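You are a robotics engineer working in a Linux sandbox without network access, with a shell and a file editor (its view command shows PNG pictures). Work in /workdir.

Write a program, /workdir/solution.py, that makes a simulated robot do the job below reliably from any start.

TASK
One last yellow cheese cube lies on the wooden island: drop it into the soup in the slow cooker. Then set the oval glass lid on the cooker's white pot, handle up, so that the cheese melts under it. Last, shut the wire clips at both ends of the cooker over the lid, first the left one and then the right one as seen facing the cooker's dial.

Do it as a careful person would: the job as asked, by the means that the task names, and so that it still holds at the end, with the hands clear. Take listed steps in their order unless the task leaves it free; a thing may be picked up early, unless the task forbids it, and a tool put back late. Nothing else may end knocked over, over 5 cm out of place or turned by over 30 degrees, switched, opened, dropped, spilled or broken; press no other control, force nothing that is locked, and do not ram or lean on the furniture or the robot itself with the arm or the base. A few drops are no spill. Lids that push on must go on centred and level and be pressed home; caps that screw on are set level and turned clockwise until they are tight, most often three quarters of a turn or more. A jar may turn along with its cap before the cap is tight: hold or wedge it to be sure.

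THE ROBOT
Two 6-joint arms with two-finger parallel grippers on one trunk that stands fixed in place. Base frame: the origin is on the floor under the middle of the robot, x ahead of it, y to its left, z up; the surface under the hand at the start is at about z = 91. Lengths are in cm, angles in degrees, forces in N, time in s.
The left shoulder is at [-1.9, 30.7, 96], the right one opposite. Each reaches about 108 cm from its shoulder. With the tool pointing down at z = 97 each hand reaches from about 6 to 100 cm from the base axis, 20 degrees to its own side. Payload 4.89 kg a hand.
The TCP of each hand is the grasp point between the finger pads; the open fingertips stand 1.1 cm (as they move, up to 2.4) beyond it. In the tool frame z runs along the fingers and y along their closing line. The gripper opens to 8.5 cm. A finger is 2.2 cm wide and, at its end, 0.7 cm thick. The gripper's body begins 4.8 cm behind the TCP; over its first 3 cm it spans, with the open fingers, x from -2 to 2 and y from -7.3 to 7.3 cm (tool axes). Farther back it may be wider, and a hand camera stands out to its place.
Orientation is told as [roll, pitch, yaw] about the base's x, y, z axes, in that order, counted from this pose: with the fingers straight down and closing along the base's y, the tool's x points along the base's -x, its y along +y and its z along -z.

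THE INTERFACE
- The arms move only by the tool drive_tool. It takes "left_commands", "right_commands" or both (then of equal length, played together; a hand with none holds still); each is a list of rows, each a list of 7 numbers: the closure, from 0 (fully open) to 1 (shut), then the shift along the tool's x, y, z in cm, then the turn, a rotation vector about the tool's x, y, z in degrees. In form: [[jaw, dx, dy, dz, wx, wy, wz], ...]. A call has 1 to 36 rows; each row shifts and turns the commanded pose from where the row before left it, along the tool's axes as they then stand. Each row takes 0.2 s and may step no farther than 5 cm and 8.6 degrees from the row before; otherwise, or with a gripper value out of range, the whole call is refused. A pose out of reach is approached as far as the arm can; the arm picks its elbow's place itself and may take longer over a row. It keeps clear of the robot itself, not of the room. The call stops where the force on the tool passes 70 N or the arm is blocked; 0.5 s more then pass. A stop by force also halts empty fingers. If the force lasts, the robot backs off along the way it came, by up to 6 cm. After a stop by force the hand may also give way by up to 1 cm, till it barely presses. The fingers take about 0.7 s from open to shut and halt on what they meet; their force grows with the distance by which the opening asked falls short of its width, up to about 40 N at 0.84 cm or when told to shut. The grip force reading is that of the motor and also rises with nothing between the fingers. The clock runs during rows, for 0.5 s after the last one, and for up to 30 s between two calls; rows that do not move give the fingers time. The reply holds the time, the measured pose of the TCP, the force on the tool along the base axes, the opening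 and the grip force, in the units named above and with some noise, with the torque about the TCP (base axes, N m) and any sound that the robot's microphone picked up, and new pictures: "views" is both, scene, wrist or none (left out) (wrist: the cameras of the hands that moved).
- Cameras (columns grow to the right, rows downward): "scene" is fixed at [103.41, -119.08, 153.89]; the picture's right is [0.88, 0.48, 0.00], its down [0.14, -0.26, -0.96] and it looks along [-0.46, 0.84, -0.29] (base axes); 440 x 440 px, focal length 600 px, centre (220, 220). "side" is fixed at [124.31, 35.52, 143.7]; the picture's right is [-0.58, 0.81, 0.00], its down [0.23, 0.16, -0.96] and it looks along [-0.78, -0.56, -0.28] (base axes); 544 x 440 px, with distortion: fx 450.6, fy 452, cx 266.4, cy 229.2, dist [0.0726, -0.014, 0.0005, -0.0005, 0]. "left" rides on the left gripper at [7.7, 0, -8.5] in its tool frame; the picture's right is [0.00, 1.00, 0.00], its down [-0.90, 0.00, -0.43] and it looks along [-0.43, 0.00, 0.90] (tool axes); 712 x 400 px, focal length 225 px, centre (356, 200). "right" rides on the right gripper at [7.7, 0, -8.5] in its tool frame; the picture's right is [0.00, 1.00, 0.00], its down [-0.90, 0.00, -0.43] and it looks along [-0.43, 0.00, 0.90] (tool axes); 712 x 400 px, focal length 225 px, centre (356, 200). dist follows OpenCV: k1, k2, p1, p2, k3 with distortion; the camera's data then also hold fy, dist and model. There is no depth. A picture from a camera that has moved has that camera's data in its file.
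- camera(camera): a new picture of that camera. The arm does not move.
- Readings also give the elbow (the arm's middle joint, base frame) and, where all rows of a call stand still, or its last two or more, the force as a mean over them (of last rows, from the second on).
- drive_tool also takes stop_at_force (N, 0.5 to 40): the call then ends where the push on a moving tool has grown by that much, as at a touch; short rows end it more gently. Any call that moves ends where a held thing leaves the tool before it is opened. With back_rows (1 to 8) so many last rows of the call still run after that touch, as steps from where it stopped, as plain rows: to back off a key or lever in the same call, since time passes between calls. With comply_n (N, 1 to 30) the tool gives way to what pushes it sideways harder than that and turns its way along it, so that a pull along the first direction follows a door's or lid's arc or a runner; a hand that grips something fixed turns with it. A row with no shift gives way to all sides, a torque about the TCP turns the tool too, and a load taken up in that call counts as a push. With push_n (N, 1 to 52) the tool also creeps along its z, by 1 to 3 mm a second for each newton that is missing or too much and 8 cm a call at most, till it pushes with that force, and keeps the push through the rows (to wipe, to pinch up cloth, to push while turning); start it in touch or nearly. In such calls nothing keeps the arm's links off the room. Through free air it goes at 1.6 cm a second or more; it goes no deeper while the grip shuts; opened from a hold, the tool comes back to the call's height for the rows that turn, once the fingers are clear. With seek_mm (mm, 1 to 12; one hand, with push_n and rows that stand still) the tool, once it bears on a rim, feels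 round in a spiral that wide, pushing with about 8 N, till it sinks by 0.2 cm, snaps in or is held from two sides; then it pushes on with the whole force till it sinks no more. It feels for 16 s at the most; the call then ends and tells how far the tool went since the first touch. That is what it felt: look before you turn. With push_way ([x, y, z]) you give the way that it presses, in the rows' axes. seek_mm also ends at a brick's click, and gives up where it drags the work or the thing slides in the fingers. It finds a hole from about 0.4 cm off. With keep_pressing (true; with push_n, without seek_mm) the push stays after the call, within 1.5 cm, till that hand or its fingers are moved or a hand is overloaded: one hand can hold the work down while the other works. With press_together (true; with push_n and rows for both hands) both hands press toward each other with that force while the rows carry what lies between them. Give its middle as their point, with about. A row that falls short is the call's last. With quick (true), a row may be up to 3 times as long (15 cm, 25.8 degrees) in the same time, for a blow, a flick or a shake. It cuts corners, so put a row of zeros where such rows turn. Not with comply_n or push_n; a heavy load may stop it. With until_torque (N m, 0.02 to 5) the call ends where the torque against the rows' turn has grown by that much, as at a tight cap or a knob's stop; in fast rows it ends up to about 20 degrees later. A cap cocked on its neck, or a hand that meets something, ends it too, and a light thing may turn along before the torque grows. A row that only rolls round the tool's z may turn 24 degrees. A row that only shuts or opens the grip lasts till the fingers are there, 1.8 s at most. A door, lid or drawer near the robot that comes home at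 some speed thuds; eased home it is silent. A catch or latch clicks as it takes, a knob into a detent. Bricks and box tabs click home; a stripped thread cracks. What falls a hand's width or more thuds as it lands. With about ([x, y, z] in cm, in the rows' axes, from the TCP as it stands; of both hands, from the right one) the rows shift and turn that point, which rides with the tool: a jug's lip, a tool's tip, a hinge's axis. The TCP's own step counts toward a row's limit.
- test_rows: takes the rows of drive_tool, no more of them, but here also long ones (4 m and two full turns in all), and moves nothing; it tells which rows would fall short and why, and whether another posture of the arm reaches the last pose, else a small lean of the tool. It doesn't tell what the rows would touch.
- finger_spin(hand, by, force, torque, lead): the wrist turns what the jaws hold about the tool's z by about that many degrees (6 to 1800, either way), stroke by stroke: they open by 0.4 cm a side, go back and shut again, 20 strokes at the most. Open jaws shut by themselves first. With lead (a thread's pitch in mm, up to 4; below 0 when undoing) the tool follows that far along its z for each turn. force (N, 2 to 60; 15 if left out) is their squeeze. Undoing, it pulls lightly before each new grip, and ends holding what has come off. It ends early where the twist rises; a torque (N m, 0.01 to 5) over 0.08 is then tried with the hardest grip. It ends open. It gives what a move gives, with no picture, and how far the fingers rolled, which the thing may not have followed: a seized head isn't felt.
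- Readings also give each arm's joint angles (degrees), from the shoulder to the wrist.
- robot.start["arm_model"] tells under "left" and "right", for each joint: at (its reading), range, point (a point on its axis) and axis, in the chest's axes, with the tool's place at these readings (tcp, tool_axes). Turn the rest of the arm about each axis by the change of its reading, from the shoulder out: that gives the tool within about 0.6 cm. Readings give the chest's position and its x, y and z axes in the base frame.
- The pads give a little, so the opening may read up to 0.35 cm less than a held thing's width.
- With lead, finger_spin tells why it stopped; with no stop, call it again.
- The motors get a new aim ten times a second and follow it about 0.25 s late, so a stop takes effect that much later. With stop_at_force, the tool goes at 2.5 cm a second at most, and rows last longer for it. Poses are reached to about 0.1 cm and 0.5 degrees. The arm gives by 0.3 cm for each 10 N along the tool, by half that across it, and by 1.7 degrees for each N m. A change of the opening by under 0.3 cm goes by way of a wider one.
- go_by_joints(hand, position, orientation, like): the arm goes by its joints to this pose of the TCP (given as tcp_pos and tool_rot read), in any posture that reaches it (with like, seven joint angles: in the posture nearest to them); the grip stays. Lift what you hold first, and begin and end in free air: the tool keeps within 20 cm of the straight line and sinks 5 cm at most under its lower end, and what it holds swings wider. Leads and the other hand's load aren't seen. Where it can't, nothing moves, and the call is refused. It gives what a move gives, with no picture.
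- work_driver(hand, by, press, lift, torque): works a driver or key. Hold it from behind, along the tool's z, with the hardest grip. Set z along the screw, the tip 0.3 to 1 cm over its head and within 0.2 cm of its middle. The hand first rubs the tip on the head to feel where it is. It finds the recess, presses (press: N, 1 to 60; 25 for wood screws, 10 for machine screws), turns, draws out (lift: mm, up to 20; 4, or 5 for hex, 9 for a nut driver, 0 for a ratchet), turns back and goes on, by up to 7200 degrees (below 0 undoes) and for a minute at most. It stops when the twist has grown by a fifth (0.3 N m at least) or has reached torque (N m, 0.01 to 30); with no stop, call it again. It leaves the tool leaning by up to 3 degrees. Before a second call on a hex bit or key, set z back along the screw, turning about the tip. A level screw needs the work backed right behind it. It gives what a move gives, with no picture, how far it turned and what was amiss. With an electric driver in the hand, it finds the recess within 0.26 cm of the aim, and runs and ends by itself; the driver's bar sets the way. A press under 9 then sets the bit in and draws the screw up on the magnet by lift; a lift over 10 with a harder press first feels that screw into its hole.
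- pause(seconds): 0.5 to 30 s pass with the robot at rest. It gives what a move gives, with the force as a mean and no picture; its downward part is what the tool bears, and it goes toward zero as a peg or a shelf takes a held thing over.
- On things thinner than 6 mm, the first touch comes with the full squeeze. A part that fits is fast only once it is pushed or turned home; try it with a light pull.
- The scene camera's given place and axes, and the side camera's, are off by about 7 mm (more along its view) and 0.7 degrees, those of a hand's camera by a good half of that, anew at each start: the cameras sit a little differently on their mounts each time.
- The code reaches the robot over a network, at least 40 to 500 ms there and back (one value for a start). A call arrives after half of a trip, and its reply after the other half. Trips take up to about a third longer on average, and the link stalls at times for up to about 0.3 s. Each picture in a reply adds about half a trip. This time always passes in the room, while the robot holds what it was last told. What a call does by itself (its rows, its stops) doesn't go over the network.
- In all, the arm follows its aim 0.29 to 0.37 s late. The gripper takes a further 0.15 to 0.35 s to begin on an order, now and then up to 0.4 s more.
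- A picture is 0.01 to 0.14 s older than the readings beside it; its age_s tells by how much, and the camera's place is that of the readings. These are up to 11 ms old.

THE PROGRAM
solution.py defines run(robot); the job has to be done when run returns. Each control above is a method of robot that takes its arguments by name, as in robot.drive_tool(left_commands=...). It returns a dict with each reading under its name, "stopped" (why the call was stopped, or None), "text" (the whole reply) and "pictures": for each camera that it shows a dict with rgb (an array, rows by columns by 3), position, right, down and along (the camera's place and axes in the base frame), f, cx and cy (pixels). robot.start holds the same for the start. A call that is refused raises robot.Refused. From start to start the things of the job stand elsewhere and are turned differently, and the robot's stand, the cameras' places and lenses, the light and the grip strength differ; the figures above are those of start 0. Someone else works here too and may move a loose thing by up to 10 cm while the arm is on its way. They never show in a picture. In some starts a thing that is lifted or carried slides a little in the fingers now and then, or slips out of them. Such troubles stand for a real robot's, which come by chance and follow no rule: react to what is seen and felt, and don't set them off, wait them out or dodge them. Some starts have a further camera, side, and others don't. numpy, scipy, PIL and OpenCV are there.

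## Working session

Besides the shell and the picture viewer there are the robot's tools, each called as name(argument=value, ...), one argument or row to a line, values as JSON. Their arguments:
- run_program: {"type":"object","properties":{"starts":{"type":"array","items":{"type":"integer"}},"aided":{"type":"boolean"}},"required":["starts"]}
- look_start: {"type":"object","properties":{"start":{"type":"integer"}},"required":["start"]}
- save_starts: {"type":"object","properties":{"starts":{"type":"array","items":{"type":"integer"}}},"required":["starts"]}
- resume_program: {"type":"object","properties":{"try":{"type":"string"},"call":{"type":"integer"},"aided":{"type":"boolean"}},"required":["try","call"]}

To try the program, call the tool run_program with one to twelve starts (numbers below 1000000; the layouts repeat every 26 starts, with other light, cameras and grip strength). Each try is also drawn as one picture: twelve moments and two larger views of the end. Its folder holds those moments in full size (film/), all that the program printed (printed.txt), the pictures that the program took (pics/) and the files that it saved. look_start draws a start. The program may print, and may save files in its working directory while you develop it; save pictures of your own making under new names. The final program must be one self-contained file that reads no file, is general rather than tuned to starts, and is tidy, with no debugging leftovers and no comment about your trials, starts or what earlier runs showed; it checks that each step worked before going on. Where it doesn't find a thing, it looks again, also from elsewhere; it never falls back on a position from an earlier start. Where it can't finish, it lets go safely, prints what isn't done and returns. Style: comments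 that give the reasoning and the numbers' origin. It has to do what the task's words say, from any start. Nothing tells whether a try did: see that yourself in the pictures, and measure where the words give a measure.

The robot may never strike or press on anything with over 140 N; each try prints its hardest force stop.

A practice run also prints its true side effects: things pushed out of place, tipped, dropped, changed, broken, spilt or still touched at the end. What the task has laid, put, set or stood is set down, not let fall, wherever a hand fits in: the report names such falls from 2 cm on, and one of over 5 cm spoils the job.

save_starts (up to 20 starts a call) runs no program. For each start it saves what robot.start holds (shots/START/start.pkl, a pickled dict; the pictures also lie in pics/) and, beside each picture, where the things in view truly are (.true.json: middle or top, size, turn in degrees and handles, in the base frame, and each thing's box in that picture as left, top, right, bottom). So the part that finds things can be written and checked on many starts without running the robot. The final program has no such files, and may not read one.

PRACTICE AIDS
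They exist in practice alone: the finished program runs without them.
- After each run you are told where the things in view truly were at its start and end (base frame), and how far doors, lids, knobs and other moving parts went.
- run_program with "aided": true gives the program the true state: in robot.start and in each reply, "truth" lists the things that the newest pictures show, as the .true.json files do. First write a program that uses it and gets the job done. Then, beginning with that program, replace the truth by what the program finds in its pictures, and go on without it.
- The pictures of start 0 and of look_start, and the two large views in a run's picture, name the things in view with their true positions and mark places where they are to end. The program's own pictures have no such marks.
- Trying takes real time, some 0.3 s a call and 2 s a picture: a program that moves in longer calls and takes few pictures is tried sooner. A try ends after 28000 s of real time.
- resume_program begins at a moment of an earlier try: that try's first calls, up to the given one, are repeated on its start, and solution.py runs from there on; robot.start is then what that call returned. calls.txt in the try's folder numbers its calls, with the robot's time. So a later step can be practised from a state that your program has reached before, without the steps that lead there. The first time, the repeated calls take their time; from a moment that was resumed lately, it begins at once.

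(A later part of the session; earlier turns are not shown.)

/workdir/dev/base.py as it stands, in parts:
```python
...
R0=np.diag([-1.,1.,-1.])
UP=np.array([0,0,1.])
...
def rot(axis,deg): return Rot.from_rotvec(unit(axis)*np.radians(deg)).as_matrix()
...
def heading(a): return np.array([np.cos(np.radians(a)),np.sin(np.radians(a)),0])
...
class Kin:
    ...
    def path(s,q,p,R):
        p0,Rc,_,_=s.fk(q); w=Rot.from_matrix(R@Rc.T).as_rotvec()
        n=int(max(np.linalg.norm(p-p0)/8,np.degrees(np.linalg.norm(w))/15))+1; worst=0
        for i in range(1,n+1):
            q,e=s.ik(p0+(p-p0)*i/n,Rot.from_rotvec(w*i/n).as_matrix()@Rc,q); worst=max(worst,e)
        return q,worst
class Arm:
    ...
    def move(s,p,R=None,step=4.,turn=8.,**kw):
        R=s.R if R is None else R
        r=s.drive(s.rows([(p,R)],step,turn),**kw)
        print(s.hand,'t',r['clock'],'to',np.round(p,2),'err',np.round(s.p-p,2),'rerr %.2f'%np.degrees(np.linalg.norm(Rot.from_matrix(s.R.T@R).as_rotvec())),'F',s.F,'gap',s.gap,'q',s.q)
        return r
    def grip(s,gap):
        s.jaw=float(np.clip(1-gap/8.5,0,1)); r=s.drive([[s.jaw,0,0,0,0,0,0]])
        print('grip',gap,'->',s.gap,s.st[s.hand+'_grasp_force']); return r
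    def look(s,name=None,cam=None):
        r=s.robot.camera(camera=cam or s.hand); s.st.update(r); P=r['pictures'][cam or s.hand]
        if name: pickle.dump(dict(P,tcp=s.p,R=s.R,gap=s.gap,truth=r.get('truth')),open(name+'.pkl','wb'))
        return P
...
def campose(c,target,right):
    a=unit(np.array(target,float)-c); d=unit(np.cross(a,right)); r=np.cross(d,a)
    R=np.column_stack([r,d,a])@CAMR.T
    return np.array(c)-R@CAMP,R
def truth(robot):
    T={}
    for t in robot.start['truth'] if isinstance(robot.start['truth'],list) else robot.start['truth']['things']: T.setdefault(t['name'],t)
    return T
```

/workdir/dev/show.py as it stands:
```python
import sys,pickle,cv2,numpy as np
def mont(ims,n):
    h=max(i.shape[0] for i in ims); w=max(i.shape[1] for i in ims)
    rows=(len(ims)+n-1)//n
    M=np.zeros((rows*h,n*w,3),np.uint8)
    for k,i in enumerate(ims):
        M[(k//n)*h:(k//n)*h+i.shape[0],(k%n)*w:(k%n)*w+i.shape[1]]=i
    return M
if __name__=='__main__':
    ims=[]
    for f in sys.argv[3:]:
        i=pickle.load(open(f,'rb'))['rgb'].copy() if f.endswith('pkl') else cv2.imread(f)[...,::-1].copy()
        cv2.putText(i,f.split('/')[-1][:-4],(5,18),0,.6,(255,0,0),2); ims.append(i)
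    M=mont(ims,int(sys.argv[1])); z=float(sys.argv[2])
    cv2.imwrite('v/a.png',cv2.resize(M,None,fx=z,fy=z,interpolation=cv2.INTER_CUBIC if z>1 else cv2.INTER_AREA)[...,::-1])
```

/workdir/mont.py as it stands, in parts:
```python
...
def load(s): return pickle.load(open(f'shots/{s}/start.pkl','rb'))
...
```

View /workdir/v/a.png

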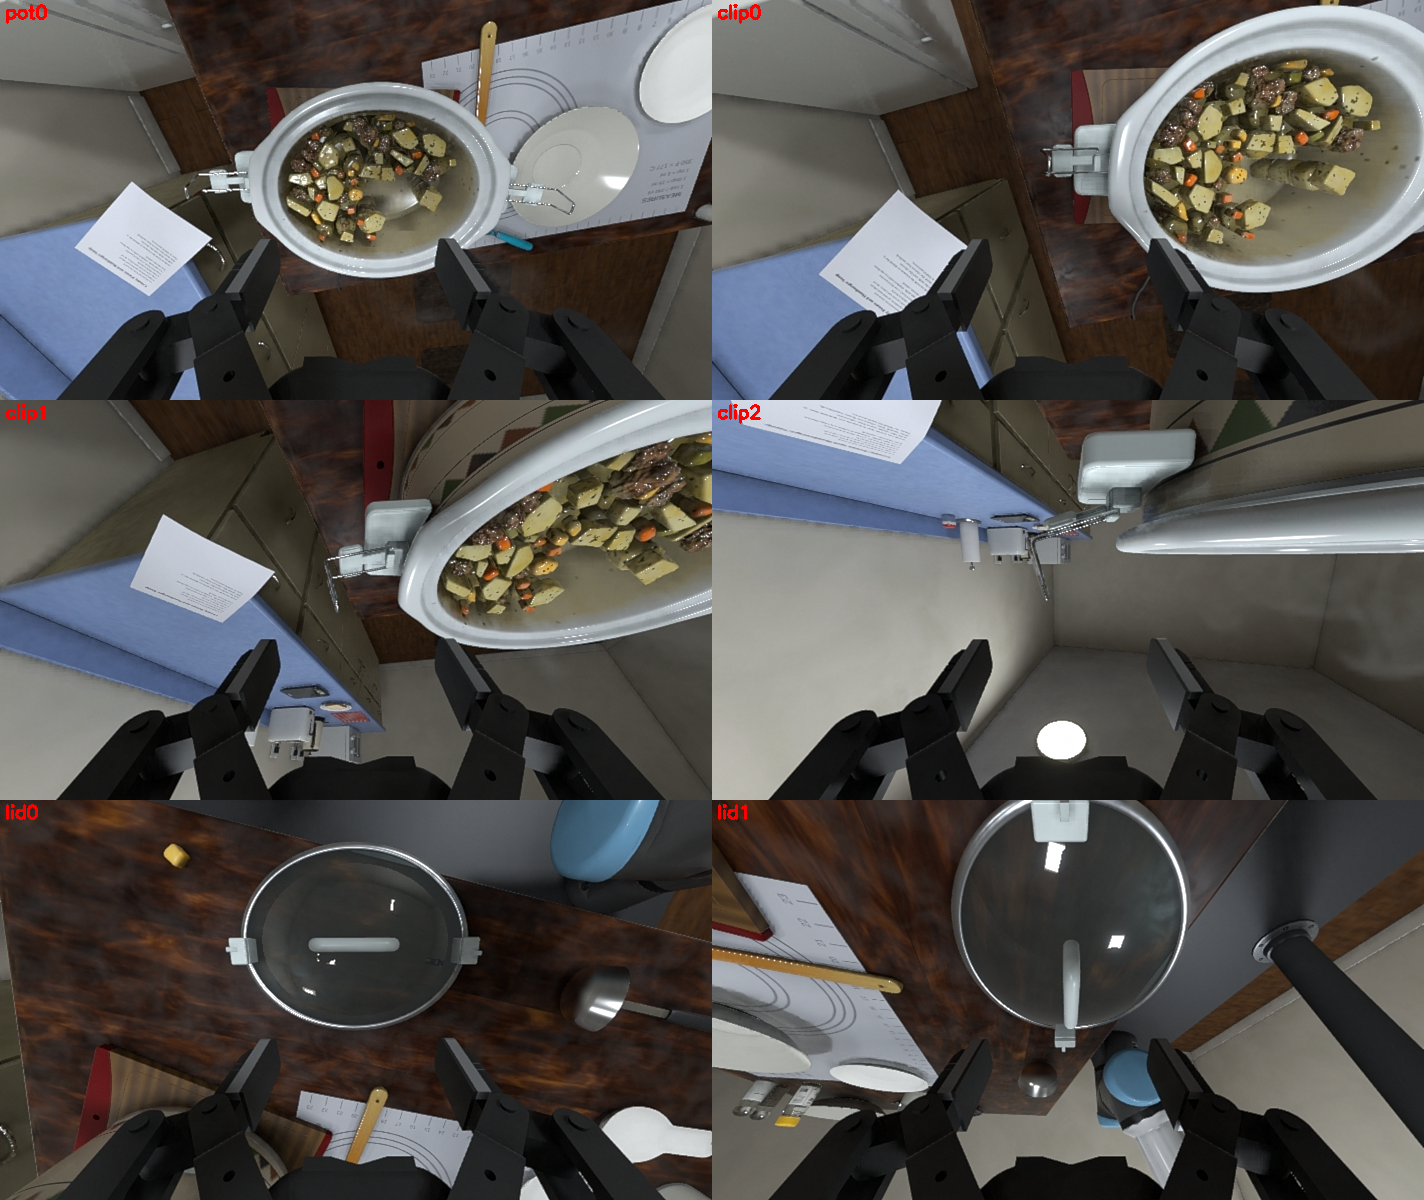

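View /workdir/runs/003_start0/film.png

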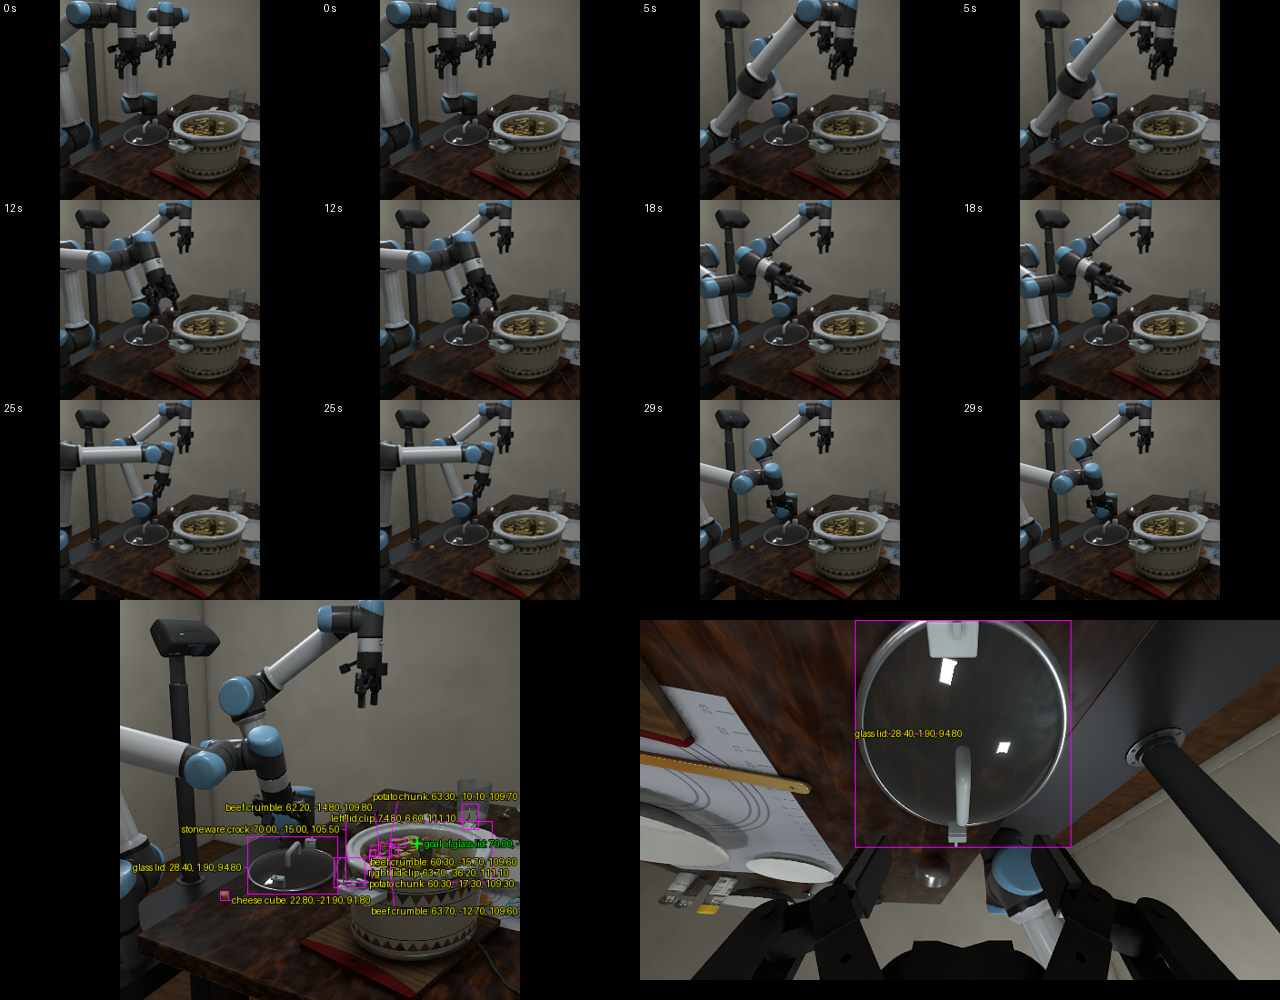

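```bash
cd /workdir; ls runs/003_start0/film; cat runs/003_start0/calls.txt | tail -9; python3 -c "
import cv2; print(cv2.imread('runs/003_start0/film.png').shape)"
```

```text
00_0s.png
01_0s.png
02_5s.png
03_5s.png
04_12s.png
05_12s.png
06_18s.png
07_18s.png
08_25s.png
09_25s.png
10_29s.png
11_29s.png
12 16.0 s drive_tool
13 17.6 s drive_tool
14 17.9 s camera
15 19.5 s drive_tool
16 22.3 s drive_tool
17 24.8 s drive_tool
18 25.1 s camera
19 28.7 s drive_tool
20 28.9 s camera
(1000, 1280, 3)
```

```bash
cd /workdir; cat > dev/e2.py <<'E'
def run(robot):
    st=dict(robot.start); L=Arm(robot,'left',st); A=Arm(robot,'right',st)
    print(list(st.keys()))
    u=heading(76); v=heading(-14)
    cl=np.array([64.5,-33,110.3])-u*3+UP*2
    p,R=campose(cl+UP*10-u*16,cl+UP*2,-v)
    rows=A.rows([(p,R)])
    print(robot.test_rows(right_commands=rows))
    r=A.move(p+UP*8,R,step=2,turn=4); print(r['text'])
    A.look('side','side'); A.look('r')
    L.move(*campose(np.array([45,20,135.]),[5,-35,125],heading(140)))
    L.look('l')
E
cat dev/base.py dev/e2.py > solution.py
```

```text
(no output)
```

resume_program(
  try="003_start0",
  call=12,
  aided=true,
)

```text
start 0: the program ran to its end; ended at 24 s after 6 calls; force stops 0; side effects: none; picture: runs/004_start0/film.png
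truly, at the start (base frame, cm): cheese cube middle [22.8, -21.9, 91.8], turned -34.0 degrees; stoneware crock middle [70.0, -15.0, 105.5], turned -104.0 degrees; glass lid middle [28.4, 1.9, 94.8], turned 103.0 degrees; crock rim top [70.0, -15.0, 111.8], turned -104.0 degrees; left lid clip middle [74.8, 6.6, 111.1], turned to 16.0 degrees (shut 90.0, open 16.0); right lid clip middle [63.7, -36.2, 111.1], turned to 16.0 degrees (shut 90.0, open 16.0); carrot piece middle [60.5, -21.8, 109.6], turned -104.0 degrees; beef crumble middle [60.3, -20.6, 109.3], turned -104.0 degrees; beef crumble middle [61.7, -22.4, 109.6], turned -104.0 degrees; potato chunk middle [60.3, -17.3, 109.3], turned -104.0 degrees; beef crumble middle [62.8, -23.1, 109.9], turned -104.0 degrees; beef crumble middle [60.3, -15.7, 109.6], turned -104.0 degrees; beef crumble middle [63.8, -24.8, 109.9], turned -104.0 degrees; melting cheese piece middle [61.7, -9.0, 109.4], turned -104.0 degrees; potato chunk middle [63.6, -20.8, 109.4], turned -104.0 degrees; beef crumble middle [61.4, -10.5, 109.4], turned -104.0 degrees
truly, at the end (base frame, cm): cheese cube middle [22.8, -21.9, 91.8], turned -34.0 degrees; stoneware crock middle [70.0, -15.0, 105.5], turned -104.0 degrees; glass lid middle [28.4, 1.9, 94.8], turned 103.0 degrees; crock rim top [70.0, -15.0, 111.8], turned -104.0 degrees; left lid clip middle [74.8, 6.6, 111.1], turned to 16.0 degrees (shut 90.0, open 16.0); right lid clip middle [63.7, -36.2, 111.1], turned to 16.0 degrees (shut 90.0, open 16.0); beef crumble middle [63.8, -24.8, 109.9], turned -104.0 degrees; potato chunk middle [65.9, -25.4, 109.5], turned -104.0 degrees; beef crumble middle [62.8, -23.1, 109.9], turned -104.0 degrees; potato chunk middle [69.7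, -26.6, 110.0], turned -104.0 degrees; beef crumble middle [68.2, -26.4, 109.5], turned -104.0 degrees; beef crumble middle [61.7, -22.4, 109.6], turned -104.0 degrees; carrot piece middle [65.4, -23.2, 109.6], turned -104.0 degrees; carrot piece middle [60.5, -21.8, 109.6], turned -104.0 degrees; celery piece middle [64.6, -22.6, 109.3], turned -104.0 degrees; potato chunk middle [68.4, -24.6, 109.5], turned -104.0 degrees
truly, parts that move: left lid clip turns from 90 (shut) to 16 (open) degrees: 16 at the start, 16 to 16 on the way, 16 at the end; right lid clip turns from 90 (shut) to 16 (open) degrees: 16 at the start, 16 to 16 on the way, 16 at the end
3]}, {'name': 'potato chunk', 'centre': [65.9, -25.4, 109.5], 'size': [3.8, 1.8, 2.0], 'yaw': -104.0, 'tilt': 0, 'foot_top_z': [108.5, 110.5]}, {'name': 'beef crumble', 'centre': [61.7, -22.4, 109.6], 'size': [2.3, 1.8, 2.1], 'yaw': -104.0, 'tilt': 1, 'foot_top_z': [108.5, 110.7]}, {'name': 'carrot piece', 'centre': [60.5, -21.8, 109.6], 'size': [1.1, 1.1, 2.2], 'yaw': -104.0, 'tilt': 1, 'foot_top_z': [108.5, 110.7]}, {'name': 'beef crumble', 'centre': [68.2, -26.4, 109.5], 'size': [2.4, 1.9, 1.9], 'yaw': -104.0, 'tilt': 0, 'foot_top_z': [108.5, 110.4]}, {'name': 'potato chunk', 'centre': [69.7, -26.6, 110.0], 'size': [3.7, 3.2, 3.0], 'yaw': -104.0, 'tilt': 0, 'foot_top_z': [108.5, 111.5]}, {'name': 'carrot piece', 'centre': [65.4, -23.2, 109.6], 'size': [1.6, 1.7, 2.2], 'yaw': -104.0, 'tilt': 0, 'foot_top_z': [108.5, 110.7]}, {'name': 'celery piece', 'centre': [64.6, -22.6, 109.3], 'size': [1.6, 1.5, 1.6], 'yaw': -104.0, 'tilt': 0, 'foot_top_z': [108.5, 110.2]}, {'name': 'potato chunk', 'centre': [68.4, -24.6, 109.5], 'size': [1.0, 2.0, 2.0], 'yaw': -104.0, 'tilt': 0, 'foot_top_z': [108.5, 110.5]}], 'pictures':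 {}}
STOP stopped in row 8 (right hand): the arm was blocked (upper arm on something outside); the commanded pose is now the measured one
right t 18.5 to [ 62.64 -40.47 128.33] err [-3.34  4.67  3.19] rerr 73.15 F [-0.4 -0.1 -0.6] gap 8.53 q [-17.  -20.2 116.3 161.9  70.3 -15. ]
clock: 18.5
left_tcp_pos: [34.91, 34.94, 134.97]
left_tool_rot: [0.0, 0.0, 0.0]
left_ft_force: [0.1, 0.0, 0.6]
left_moment: [0.03, 0.04, 0.01]
left_finger_gap: 8.51
left_grasp_force: 0.2
left_joint angles: [-13.0, -20.5, 0.0, 74.0, 53.5, 90.0, -13.0]
left_elbow: [-8.13, 38.12, 135.63]
right_tcp_pos: [59.3, -35.8, 131.52]
right_tool_rot: [-14.8, -66.5, 20.5]
right_ft_force: [-0.4, -0.1, -0.6]
right_moment: [0.01, 0.0, 0.02]
right_finger_gap: 8.53
right_grasp_force: 0.0
right_joint angles: [-17.0, -20.2, 0.0, 116.3, 161.9, 70.3, -15.0]
right_elbow: [-7.86, -36.92, 135.9]
right joints allow a turn about the tool's z of: [190.0, -160.0]
the right upper arm leant on something, up to 25 N
chest position: [-0.01, -0.01, 96.0]
chest axes: [[1.0, 0.0, 0.0003], [0.0, 1.0, -0.0001], [-0.0003, 0.0001, 1.0]]
stops so far: 1
stopped in row 8 (right hand): the arm was blocked (upper arm on something outside); the commanded pose is now the measured one
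left t 23.1 to [ 38.91  11.58 130.15] err [ 0.09 -0.14 -0.09] rerr 0.24 F [ 0.2 -1.7  0.5] gap 8.51 q [ -1.8  16.3  81.  -19.5  41.2 -21.5]
```

```bash
cd /workdir; cut -c1-600 runs/004_start0/printed.txt | head -3; python3 dev/show.py 2 1.2 runs/004_start0/{side,l}.pkl
```

```text
['stopped', 'text', 'clock', 'left_tcp_pos', 'left_tool_rot', 'left_ft_force', 'left_moment', 'left_finger_gap', 'left_grasp_force', 'left_joint angles', 'left_elbow', 'right_tcp_pos', 'right_tool_rot', 'right_ft_force', 'right_moment', 'right_finger_gap', 'right_grasp_force', 'right_joint angles', 'right_elbow', "right joints allow a turn about the tool's z of", 'chest position', 'chest axes', 'truth', 'pictures', 'arm_model']
{'stopped': None, 'text': 'every row is in reach', 'every row is in reach': '', 'truth': [{'name': 'cheese cube', 'centre': [22.8, -21.9, 91.8], 'size': [1.9, 1.8, 1.6], 'yaw': -34.0, 'tilt': 0, 'foot_top_z': [91.0, 92.6]}, {'name': 'stoneware crock', 'centre': [70.0, -15.0, 105.5], 'size': [35.6, 28.1, 14.3], 'yaw': -104.0, 'tilt': 0, 'foot_top_z': [98.4, 112.7], 'handles': [[74.2, 1.9, 111.9], [65.8, -31.9, 111.9]]}, {'name': 'glass lid', 'centre': [28.4, 1.9, 94.8], 'size': [30.7, 24.7, 7.5], 'yaw': 103.0, 'tilt': 0, 'foot_top_z': [91.0, 98.5], 'handles': [[28.4, 1.9, 97.5]]}, {'name': 'cro
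STOP stopped in row 8 (right hand): the arm was blocked (upper arm on something outside); the commanded pose is now the measured one
```

View /workdir/v/a.png

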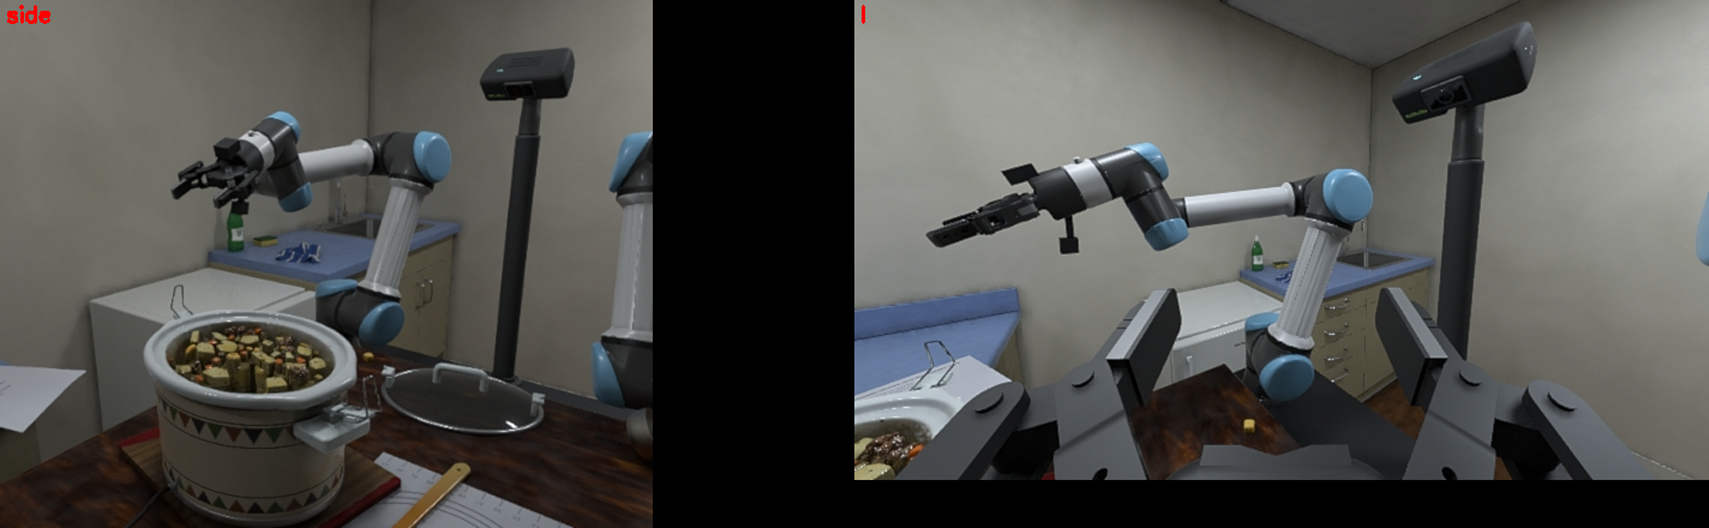

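```bash
cd /workdir; cat > dev/rect.py <<'E'
import sys; sys.path.insert(0,'dev')
from base import *
from show import mont
def ld(f): return pickle.load(open(f,'rb'))
def proj(P,X):
    X=np.asarray(X,float)-P['position']; z=X@P['along']
    return np.stack([P['cx']-.5+P['f']*(X@P['right'])/z,P['cy']-.5+P['f']*(X@P['down'])/z],-1)
def rect(P,o,a,b,ra,rb,s=40,grid=1,gain=1):
    A,B=np.meshgrid(np.arange(ra[0],ra[1],1/s),np.arange(rb[1],rb[0],-1/s))
    uv=proj(P,np.array(o)+A[...,None]*a+B[...,None]*b).astype(np.float32)
    I=cv2.remap(P['rgb'],uv[...,0],uv[...,1],cv2.INTER_CUBIC)
    I=np.clip(I*float(gain),0,255).astype(np.uint8)
    if grid:
      for x in range(int(np.ceil(ra[0])),int(ra[1])+1):
        for y in range(int(np.ceil(rb[0])),int(rb[1])+1):
            if x%grid==0 and y%grid==0: cv2.circle(I,(int((x-ra[0])*s),int((rb[1]-y)*s)),2 if x and y else 3,(255,0,0) if x%5 or y%5 else (0,255,0),-1)
        if x%grid==0: cv2.putText(I,str(x),(int((x-ra[0])*s)-6,12),0,.4,(255,255,0),1)
      for y in range(int(np.ceil(rb[0])),int(rb[1])+1):
        if y%grid==0: cv2.putText(I,str(y),(0,int((rb[1]-y)*s)+4),0,.4,(255,255,0),1)
    return I
def save(I,n='a'): cv2.imwrite(f'v/{n}.png',I[...,::-1])
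E
cat > dev/t.py <<'E'
from rect import *
d='runs/003_start0/'
u=heading(76); v=heading(-14); pv=np.array([64.5,-33,110.3])
a=rect(ld(d+'clip2.pkl'),pv-v*0,-u,UP,(-6,10),(-4,8),45)
b=rect(ld(d+'clip0.pkl'),pv+UP*1,-u,v,(-6,10),(-6,6),45)
c=rect(ld(d+'clip1.pkl'),pv,-u,UP,(-6,10),(-4,8),45)
e=rect(ld('runs/004_start0/l.pkl'),[74,3.3,110.3]+u*5,-v,UP,(-8,8),(-4,8),45)
save(mont([a,b,c,e],2))
E
PYTHONPATH=dev python3 dev/t.py
```

```text
Traceback (most recent call last):
  File "/workdir/dev/t.py", line 1, in <module>
    from rect import *
  File "/workdir/dev/rect.py", line 2, in <module>
    from base import *
  File "/workdir/dev/base.py", line 1, in <module>
    import numpy as np, cv2, pickle
ModuleNotFoundError: No module named 'cv2'
```

View /workdir/v/a.png

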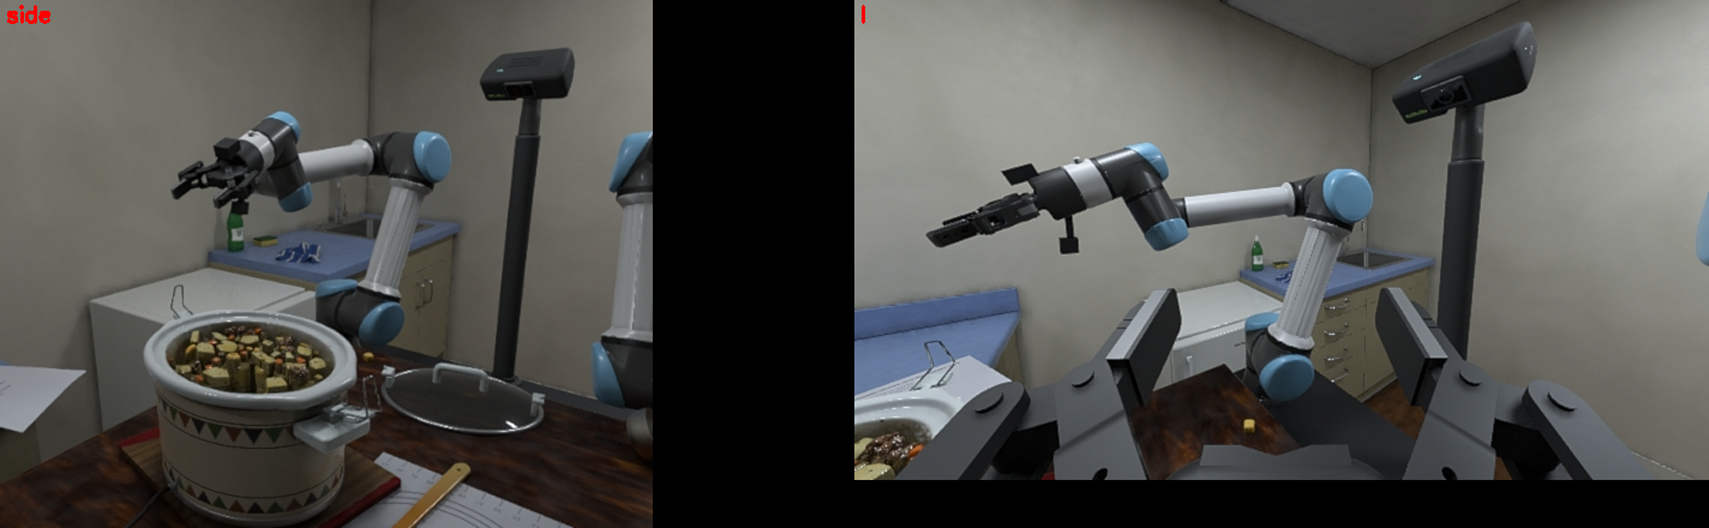

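```bash
cd /workdir; python3 dev/t.py
```

```text
(no output)
```

View /workdir/v/a.png

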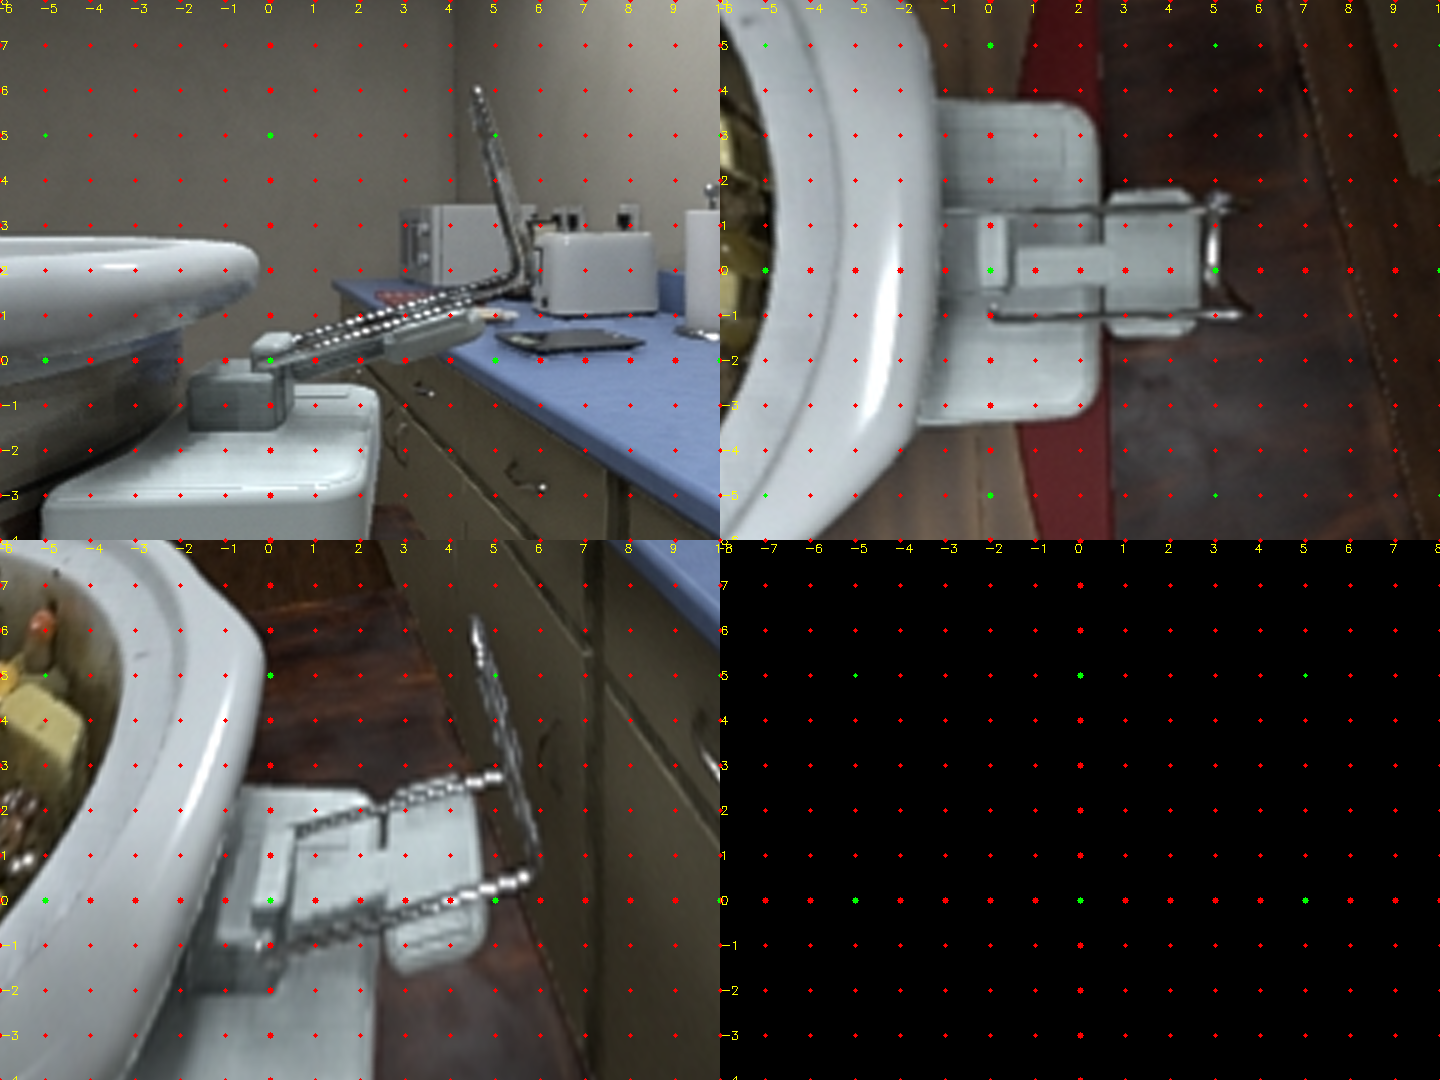

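```bash
cd /workdir; cat > dev/t.py <<'E'
from rect import *
d='runs/003_start0/'
u=heading(76); v=heading(-14)
a=rect(ld(d+'lid0.pkl'),[28.4,1.9,91.5],heading(103),heading(193),(-18,18),(-14,14),22,gain=1.3)
b=rect(ld(d+'pot0.pkl'),[70,-15,112.5],heading(-104),heading(-14),(-19,19),(-15,15),22)
P=ld(d+'lid0.pkl')
c=rect(P,[28.4,1.9,95.5],heading(103),heading(193),(-18,-8),(-3,3),39,gain=1.3)
c2=rect(P,[28.4,1.9,95.5],heading(103),heading(193),(8,18),(-3,3),39,gain=1.3)
e=rect(P,[28.4,1.9,97.7],heading(103),heading(193),(-10,10),(-3,3),39,gain=1.3)
M=mont([a,b,np.hstack([c,c2]),e],2)
save(M[:900])
E
python3 dev/t.py
```

```text
(no output)
```

View /workdir/v/a.png

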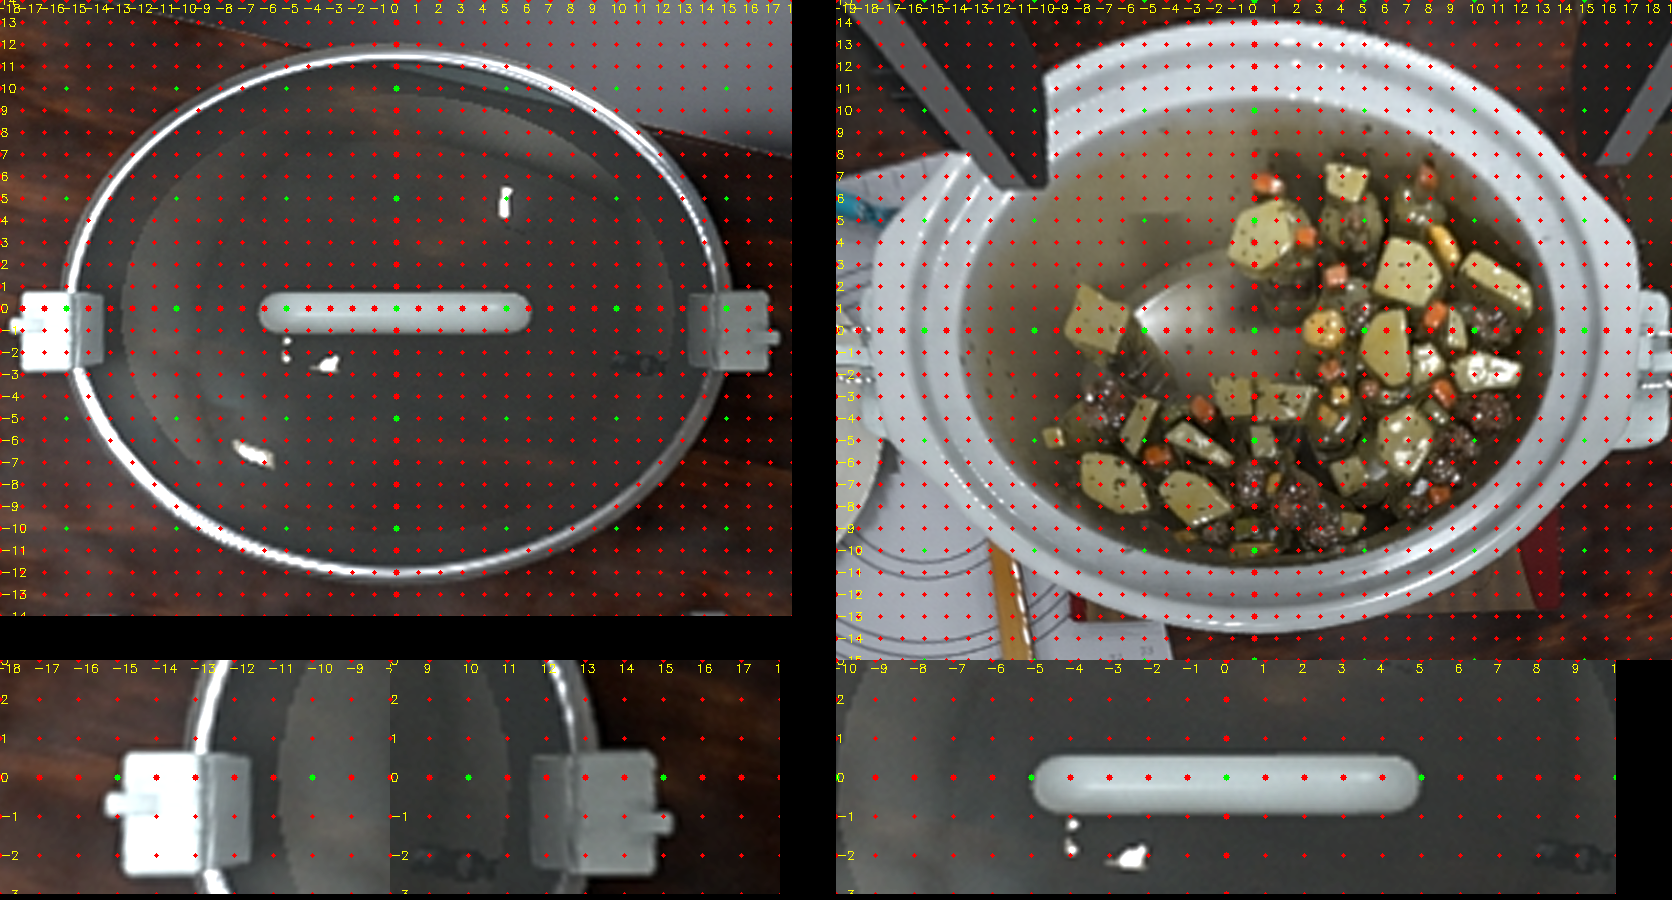

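```bash
cd /workdir; cat > dev/e3.py <<'E'
def run(robot):
    st=dict(robot.start); L=Arm(robot,'left',st); A=Arm(robot,'right',st)
    T=truth(robot)
    c=np.array(T['stoneware crock']['centre']); u=heading(76); v=heading(-14)
    A.move([42,-16,128],R0)
    L.move([40,14,135],R0)
    L.move(*campose(np.array([42,8,128.]),[42,-16,138],heading(0)*1)) 
    L.look('g_side'); pickle.dump((A.p,A.R),open('g_side_pose.pkl','wb'))
    A.move([42,-16,128],rot(UP,-90)@R0)
    for g in (8.5,4,1.5,0):
        A.grip(g); robot.pause(seconds=.5); L.look(f'g_{g}'); A.look(f'own_{g}')
    pickle.dump((A.p,A.R),open('g_pose.pkl','wb'))
    L.move([40,25,135],R0)
    # lid from the side
    ld=np.array(T['glass lid']['centre']); lu=heading(103); lv=heading(13)
    A.grip(4.5)
    ch=np.array(T['cheese cube']['centre']); R=rot(UP,T['cheese cube']['yaw'])@R0
    A.move(ch+UP*14,R); A.look('cube14')
    A.move(ch+UP*4,R); A.look('cube4')
    r=A.move(ch+UP*0.5,R,stop_at_force=5)
    A.grip(1.2); A.look('cube0'); 
    A.move(ch+UP*28,R); A.look('cube28')
    A.move(c+u*3.5+v*3+UP*14,R0); A.look('cube_pot')
    A.move(c+u*3.5+v*3+UP*6.5,R0,stop_at_force=4); A.look('cube_low')
    r=A.grip(3.5); print(r['text'].split('chest axes')[1]); r=robot.pause(seconds=1);print(r['text'].split('chest axes')[1]); A.look('cube_rel')
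    A.move(A.p+UP*10); A.look('cube_after')
    print([t for t in st['truth'] if t['name']=='cheese cube'])
    A.move([45,-25,135],R0)
    L.move([45,15,120],R0)
    L.move(*campose(ld+lv*24+UP*14,ld+UP*6,-lu*1)); L.look('lidside')
E
cat dev/base.py dev/e3.py > solution.py; python3 - <<'E'
import sys; sys.path.insert(0,'dev')
from base import *
st=pickle.load(open('shots/0/start.pkl','rb'))
k=Kin(st,'left')
ld=np.array([28.4,1.9,94.8]); lu=heading(103); lv=heading(13)
for p,R in [campose(np.array([42,8,128.]),[42,-16,138],heading(0)),campose(np.array([42,8,128.]),[42,-16,138],heading(180)),campose(ld+lv*24+UP*14,ld+UP*6,-lu),campose(ld+lv*24+UP*14,ld+UP*6,lu),campose(ld+lv*20+UP*12,ld+UP*3,UP),campose(ld+lv*20+UP*12,ld+UP*3,-UP)]:
    print(p.round(1),R[:,2].round(2),R[:,0].round(2),k.path(k.at,p,R))
E
```

```text
[ 42.   -0.9 135.3] [ 0.   -1.   -0.05] [ 0.    0.05 -1.  ] (array([  8.14000417,  -3.48246724, 110.35062956, 177.36288353,
         8.63082121, -19.30202838]), 0)
[ 42.   -3.4 129.2] [ 0.   -0.67  0.74] [0.   0.74 0.67] (array([  22.29369853,   32.53975206,   95.16934379,  -66.        ,
         51.84919189, -118.84534344]), np.float64(3.270212444208799))
[ 40.6   4.7 108.4] [-0.7  -0.16 -0.69] [ 0.68  0.16 -0.72] (array([  20.28135022,   18.46125255,   78.14578091,   55.66707653,
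         66.71126097, -155.50745104]), 0)
[ 42.6   5.2 102.2] [-0.97 -0.22  0.12] [0.12 0.03 0.99] (array([16.19217527, 48.20829022, 64.60175837, 14.73437204, 61.03917834,
       -3.93115417]), 0)
[ 37.4   7.4 102.3] [-0.71 -0.6  -0.37] [ 0.59 -0.79  0.18] (array([  7.61636983,  14.14040163, 102.15737662,  57.20798662,
        46.14082964, 101.56300528]), 0)
[ 38.9   0.9 102.3] [-0.9   0.23 -0.37] [0.18 0.97 0.18] (array([ 29.80020738,  41.69800144,  58.93594525,  33.09149985,
        75.90071452, -73.29006435]), 0)
```

```bash
cd /workdir; python3 - <<'E'
s=open('dev/e3.py').read()
a=s.index("    A.move([42,-16,128],R0)"); b=s.index("    for g in (8.5")
s=s[:a]+'''    g0=np.array([48,-16,126.])
    L.move([36,16,135],R0)
    A.move(g0,rot(UP,35)@R0)
    L.move(*campose(g0-heading(-55)*25+UP*2,g0+UP*4,heading(35))) 
    L.look('g_side'); pickle.dump((A.p,A.R),open('g_side_pose.pkl','wb'))
    A.move(g0,rot(UP,-55)@R0)
'''+s[b:]
open('dev/e3.py','w').write(s)
E
cat dev/base.py dev/e3.py > solution.py
```

```text
(no output)
```

run_program(
  starts=[0],
  aided=true,
)

```text
start 0: the program ran to its end; ended at 65 s after 45 calls; force stops 0; side effects: none; picture: runs/005_start0/film.png
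truly, at the start (base frame, cm): cheese cube middle [22.8, -21.9, 91.8], turned -34.0 degrees; stoneware crock middle [70.0, -15.0, 105.5], turned -104.0 degrees; glass lid middle [28.4, 1.9, 94.8], turned 103.0 degrees; crock rim top [70.0, -15.0, 111.8], turned -104.0 degrees; left lid clip middle [74.8, 6.6, 111.1], turned to 16.0 degrees (shut 90.0, open 16.0); right lid clip middle [63.7, -36.2, 111.1], turned to 16.0 degrees (shut 90.0, open 16.0); carrot piece middle [60.5, -21.8, 109.6], turned -104.0 degrees; beef crumble middle [60.3, -20.6, 109.3], turned -104.0 degrees; beef crumble middle [61.7, -22.4, 109.6], turned -104.0 degrees; potato chunk middle [60.3, -17.3, 109.3], turned -104.0 degrees; beef crumble middle [62.8, -23.1, 109.9], turned -104.0 degrees; beef crumble middle [60.3, -15.7, 109.6], turned -104.0 degrees; beef crumble middle [63.8, -24.8, 109.9], turned -104.0 degrees; melting cheese piece middle [61.7, -9.0, 109.4], turned -104.0 degrees; potato chunk middle [63.6, -20.8, 109.4], turned -104.0 degrees; beef crumble middle [61.4, -10.5, 109.4], turned -104.0 degrees
truly, at the end (base frame, cm): cheese cube middle [73.9, -12.2, 100.1], turned 66.0 degrees; stoneware crock middle [70.0, -15.0, 105.5], turned -104.0 degrees; glass lid middle [28.4, 1.9, 94.8], turned 103.0 degrees; crock rim top [70.0, -15.0, 111.8], turned -104.0 degrees; left lid clip middle [74.8, 6.6, 111.1], turned to 16.0 degrees (shut 90.0, open 16.0); right lid clip middle [63.7, -36.2, 111.1], turned to 16.0 degrees (shut 90.0, open 16.0); heat dial middle [56.5, -11.7, 98.3], turned to 60.0 degrees (shut 0.0, open 180.0); melting cheese piece middle [61.7, -9.0, 109.4], turned -104.0 degrees; beef crumble middle [61.4, -10.5, 109.4], turned -104.0 degrees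; celery piece middle [61.4, -12.1, 109.4], turned -104.0 degrees; potato chunk middle [65.1, -6.5, 109.5], turned -104.0 degrees; potato chunk middle [63.3, -10.1, 109.7], turned -104.0 degrees; potato chunk middle [66.3, -7.7, 107.0], turned -104.0 degrees; beef crumble middle [60.3, -15.7, 109.6], turned -104.0 degrees; carrot piece middle [65.9, -8.8, 109.6], turned -104.0 degrees; potato chunk middle [68.1, -3.9, 109.4], turned -104.0 degrees
truly, parts that move: left lid clip turns from 90 (shut) to 16 (open) degrees: 16 at the start, 16 to 16 on the way, 16 at the end; right lid clip turns from 90 (shut) to 16 (open) degrees: 16 at the start, 16 to 16 on the way, 16 at the end; heat dial turns from 0 (shut) to 180 (open) degrees: 60 at the start, 60 to 60 on the way, 60 at the end
rerr 0.22 F [-0.3  0.1  0.8] gap 8.51 q [21.1 -7.9 64.6 56.8 89.8 21.1]
right t 3.5 to [ 48. -16. 126.] err [-0.03  0.21  0.01] rerr 0.22 F [0.  0.5 0.4] gap 8.53 q [ 16.4   0.3  72.3  72.6  90.2 -18.5]
left t 6.5 to [ 39.79  -4.28 132.16] err [ 0.29 -0.14 -0.34] rerr 0.24 F [-0.5  0.   0.4] gap 8.51 q [ 30.5 -14.  112.7 165.9  67.3  -9.5]
right t 10.2 to [ 48. -16. 126.] err [ 0.   -0.27 -0.01] rerr 0.24 F [ 0.  -0.2 -0.4] gap 8.53 q [15.6  0.  72.7 72.7 89.9 70.4]
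grip 8.5 -> 8.53 0.1
grip 4 -> 4.03 0.1
grip 1.5 -> 1.51 0.0
grip 0 -> 0.01 30.1
left t 27.3 to [ 40  25 135] err [-0.1  -0.16 -0.03] rerr 0.25 F [0.3 0.4 0.2] gap 8.51 q [  6.  -10.   67.   57.   89.8   6.1]
grip 4.5 -> 4.52 0.1
right t 31.7 to [ 22.8 -21.9 105.8] err [-0.16  0.25  0.04] rerr 0.10 F [ 0.8  0.5 -0.1] gap 4.52 q [ 20.1 -38.7 127.4  88.7  90.   54.1]
right t 33.6 to [ 22.8 -21.9  95.8] err [ 0.13 -0.26 -0.04] rerr 0.24 F [-0.1 -0.2  0.5] gap 4.52 q [ 18.6 -36.7 141.6 104.6  90.   52.7]
STOP stopped in row 1 (right hand): the force on the tool changed by as much as was asked; the commanded pose now lies on the row's line, as far along as the tool got
right t 36.2 to [ 22.8 -21.9  92.3] err [-0.08  0.1   0.87] rerr 0.14 F [0.2 0.5 0.9] gap 4.52 q [ 19.6 -34.8 145.  110.1  90.   53.7]
grip 1.2 -> 1.8 23.0
right t 41.0 to [ 22.8 -21.9 119.8] err [ 0.3  -0.15 -0.19] rerr 0.14 F [-0.3  0.  -0.2] gap 1.8 q [ 18.7 -35.  105.6  70.6  89.9  52.8]
right t 44.9 to [ 73.76 -12.33 119.5 ] err [-0.14  0.5  -0.06] rerr 0.17 F [ 0.4  0.1 -0.8] gap 1.8 q [13.6 38.2 30.3 68.5 90.1 13.5]
right t 49.1 to [ 73.76 -12.33 112.  ] err [-0.17  0.15  0.14] rerr 0.14 F [0.5 0.5 0.1] gap 1.8 q [13.4 34.  48.5 82.5 90.1 13.3]
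grip 3.5 -> 3.49 0.1
: [[1.0, 0.0, 0.0], [0.0, 1.0, 0.0], [0.0, 0.0, 1.0]]
: [[1.0, 0.0, 0.0], [0.0, 1.0, 0.0], [0.0, 0.0, 1.0]]
right t 54.6 to [ 73.6  -12.19 122.12] err [ 0.12 -0.16  0.03] rerr 0.41 F [ 0.4  0.3 -0.1] gap 3.49 q [13.2 40.8 21.6 62.8 90.1 13.2]
[{'name': 'cheese cube', 'centre': [73.9, -12.2, 100.1], 'size': [1.9, 1.8, 1.6], 'yaw': 66.0, 'tilt': 90, 'foot_top_z': [99.2, 101.1]}]
right t 57.7 to [ 45 -25 135] err [-0.09 -0.14 -0.08] rerr 0.14 F [ 0.1 -0.6  0. ] gap 3.49 q [ 5.  -4.2 62.2 58.2 90.   4.9]
left t 59.5 to [ 45  15 120] err [-0.29 -0.11  0.05] rerr 0.17 F [-0.3  0.3  0.6] gap 8.51 q [18.6 -4.5 85.8 81.2 90.1 18.7]
left t 64.8 to [ 40.61   4.72 108.45] err [ 0.18  0.21 -0.06] rerr 0.39 F [ 0.1 -0.7 -0.4] gap 8.51 q [  20.1   18.5   78.1   55.7   67.  -156. ]
```

```bash
cd /workdir; cat > dev/t.py <<'E'
from rect import *
d='runs/005_start0/'
p,R=ld(d+'g_side_pose.pkl')
ims=[rect(ld(d+'g_side.pkl'),p,R[:,0],-R[:,2],(-11,11),(-4,20),18,grid=2,gain=2)]
p,R=ld(d+'g_pose.pkl')
for g in (4,1.5,0): ims.append(rect(ld(d+f'g_{g}.pkl'),p,R[:,1],-R[:,2],(-8,8),(-4,12),27,gain=2))
a=np.hstack(ims)
b=rect(ld(d+'lidside.pkl'),[28.4,1.9,91],heading(103),UP,(-17,17),(-1,9),49,gain=1.5)
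save(mont([a,b],1))
ims=[ld(d+n+'.pkl')['rgb'] for n in ('own_0','cube14','cube0','cube_pot','cube_low','cube_after')]
save(cv2.resize(mont(ims,3),None,fx=.75,fy=.75,interpolation=cv2.INTER_AREA),'b')
E
python3 dev/t.py
```

```text
(no output)
```

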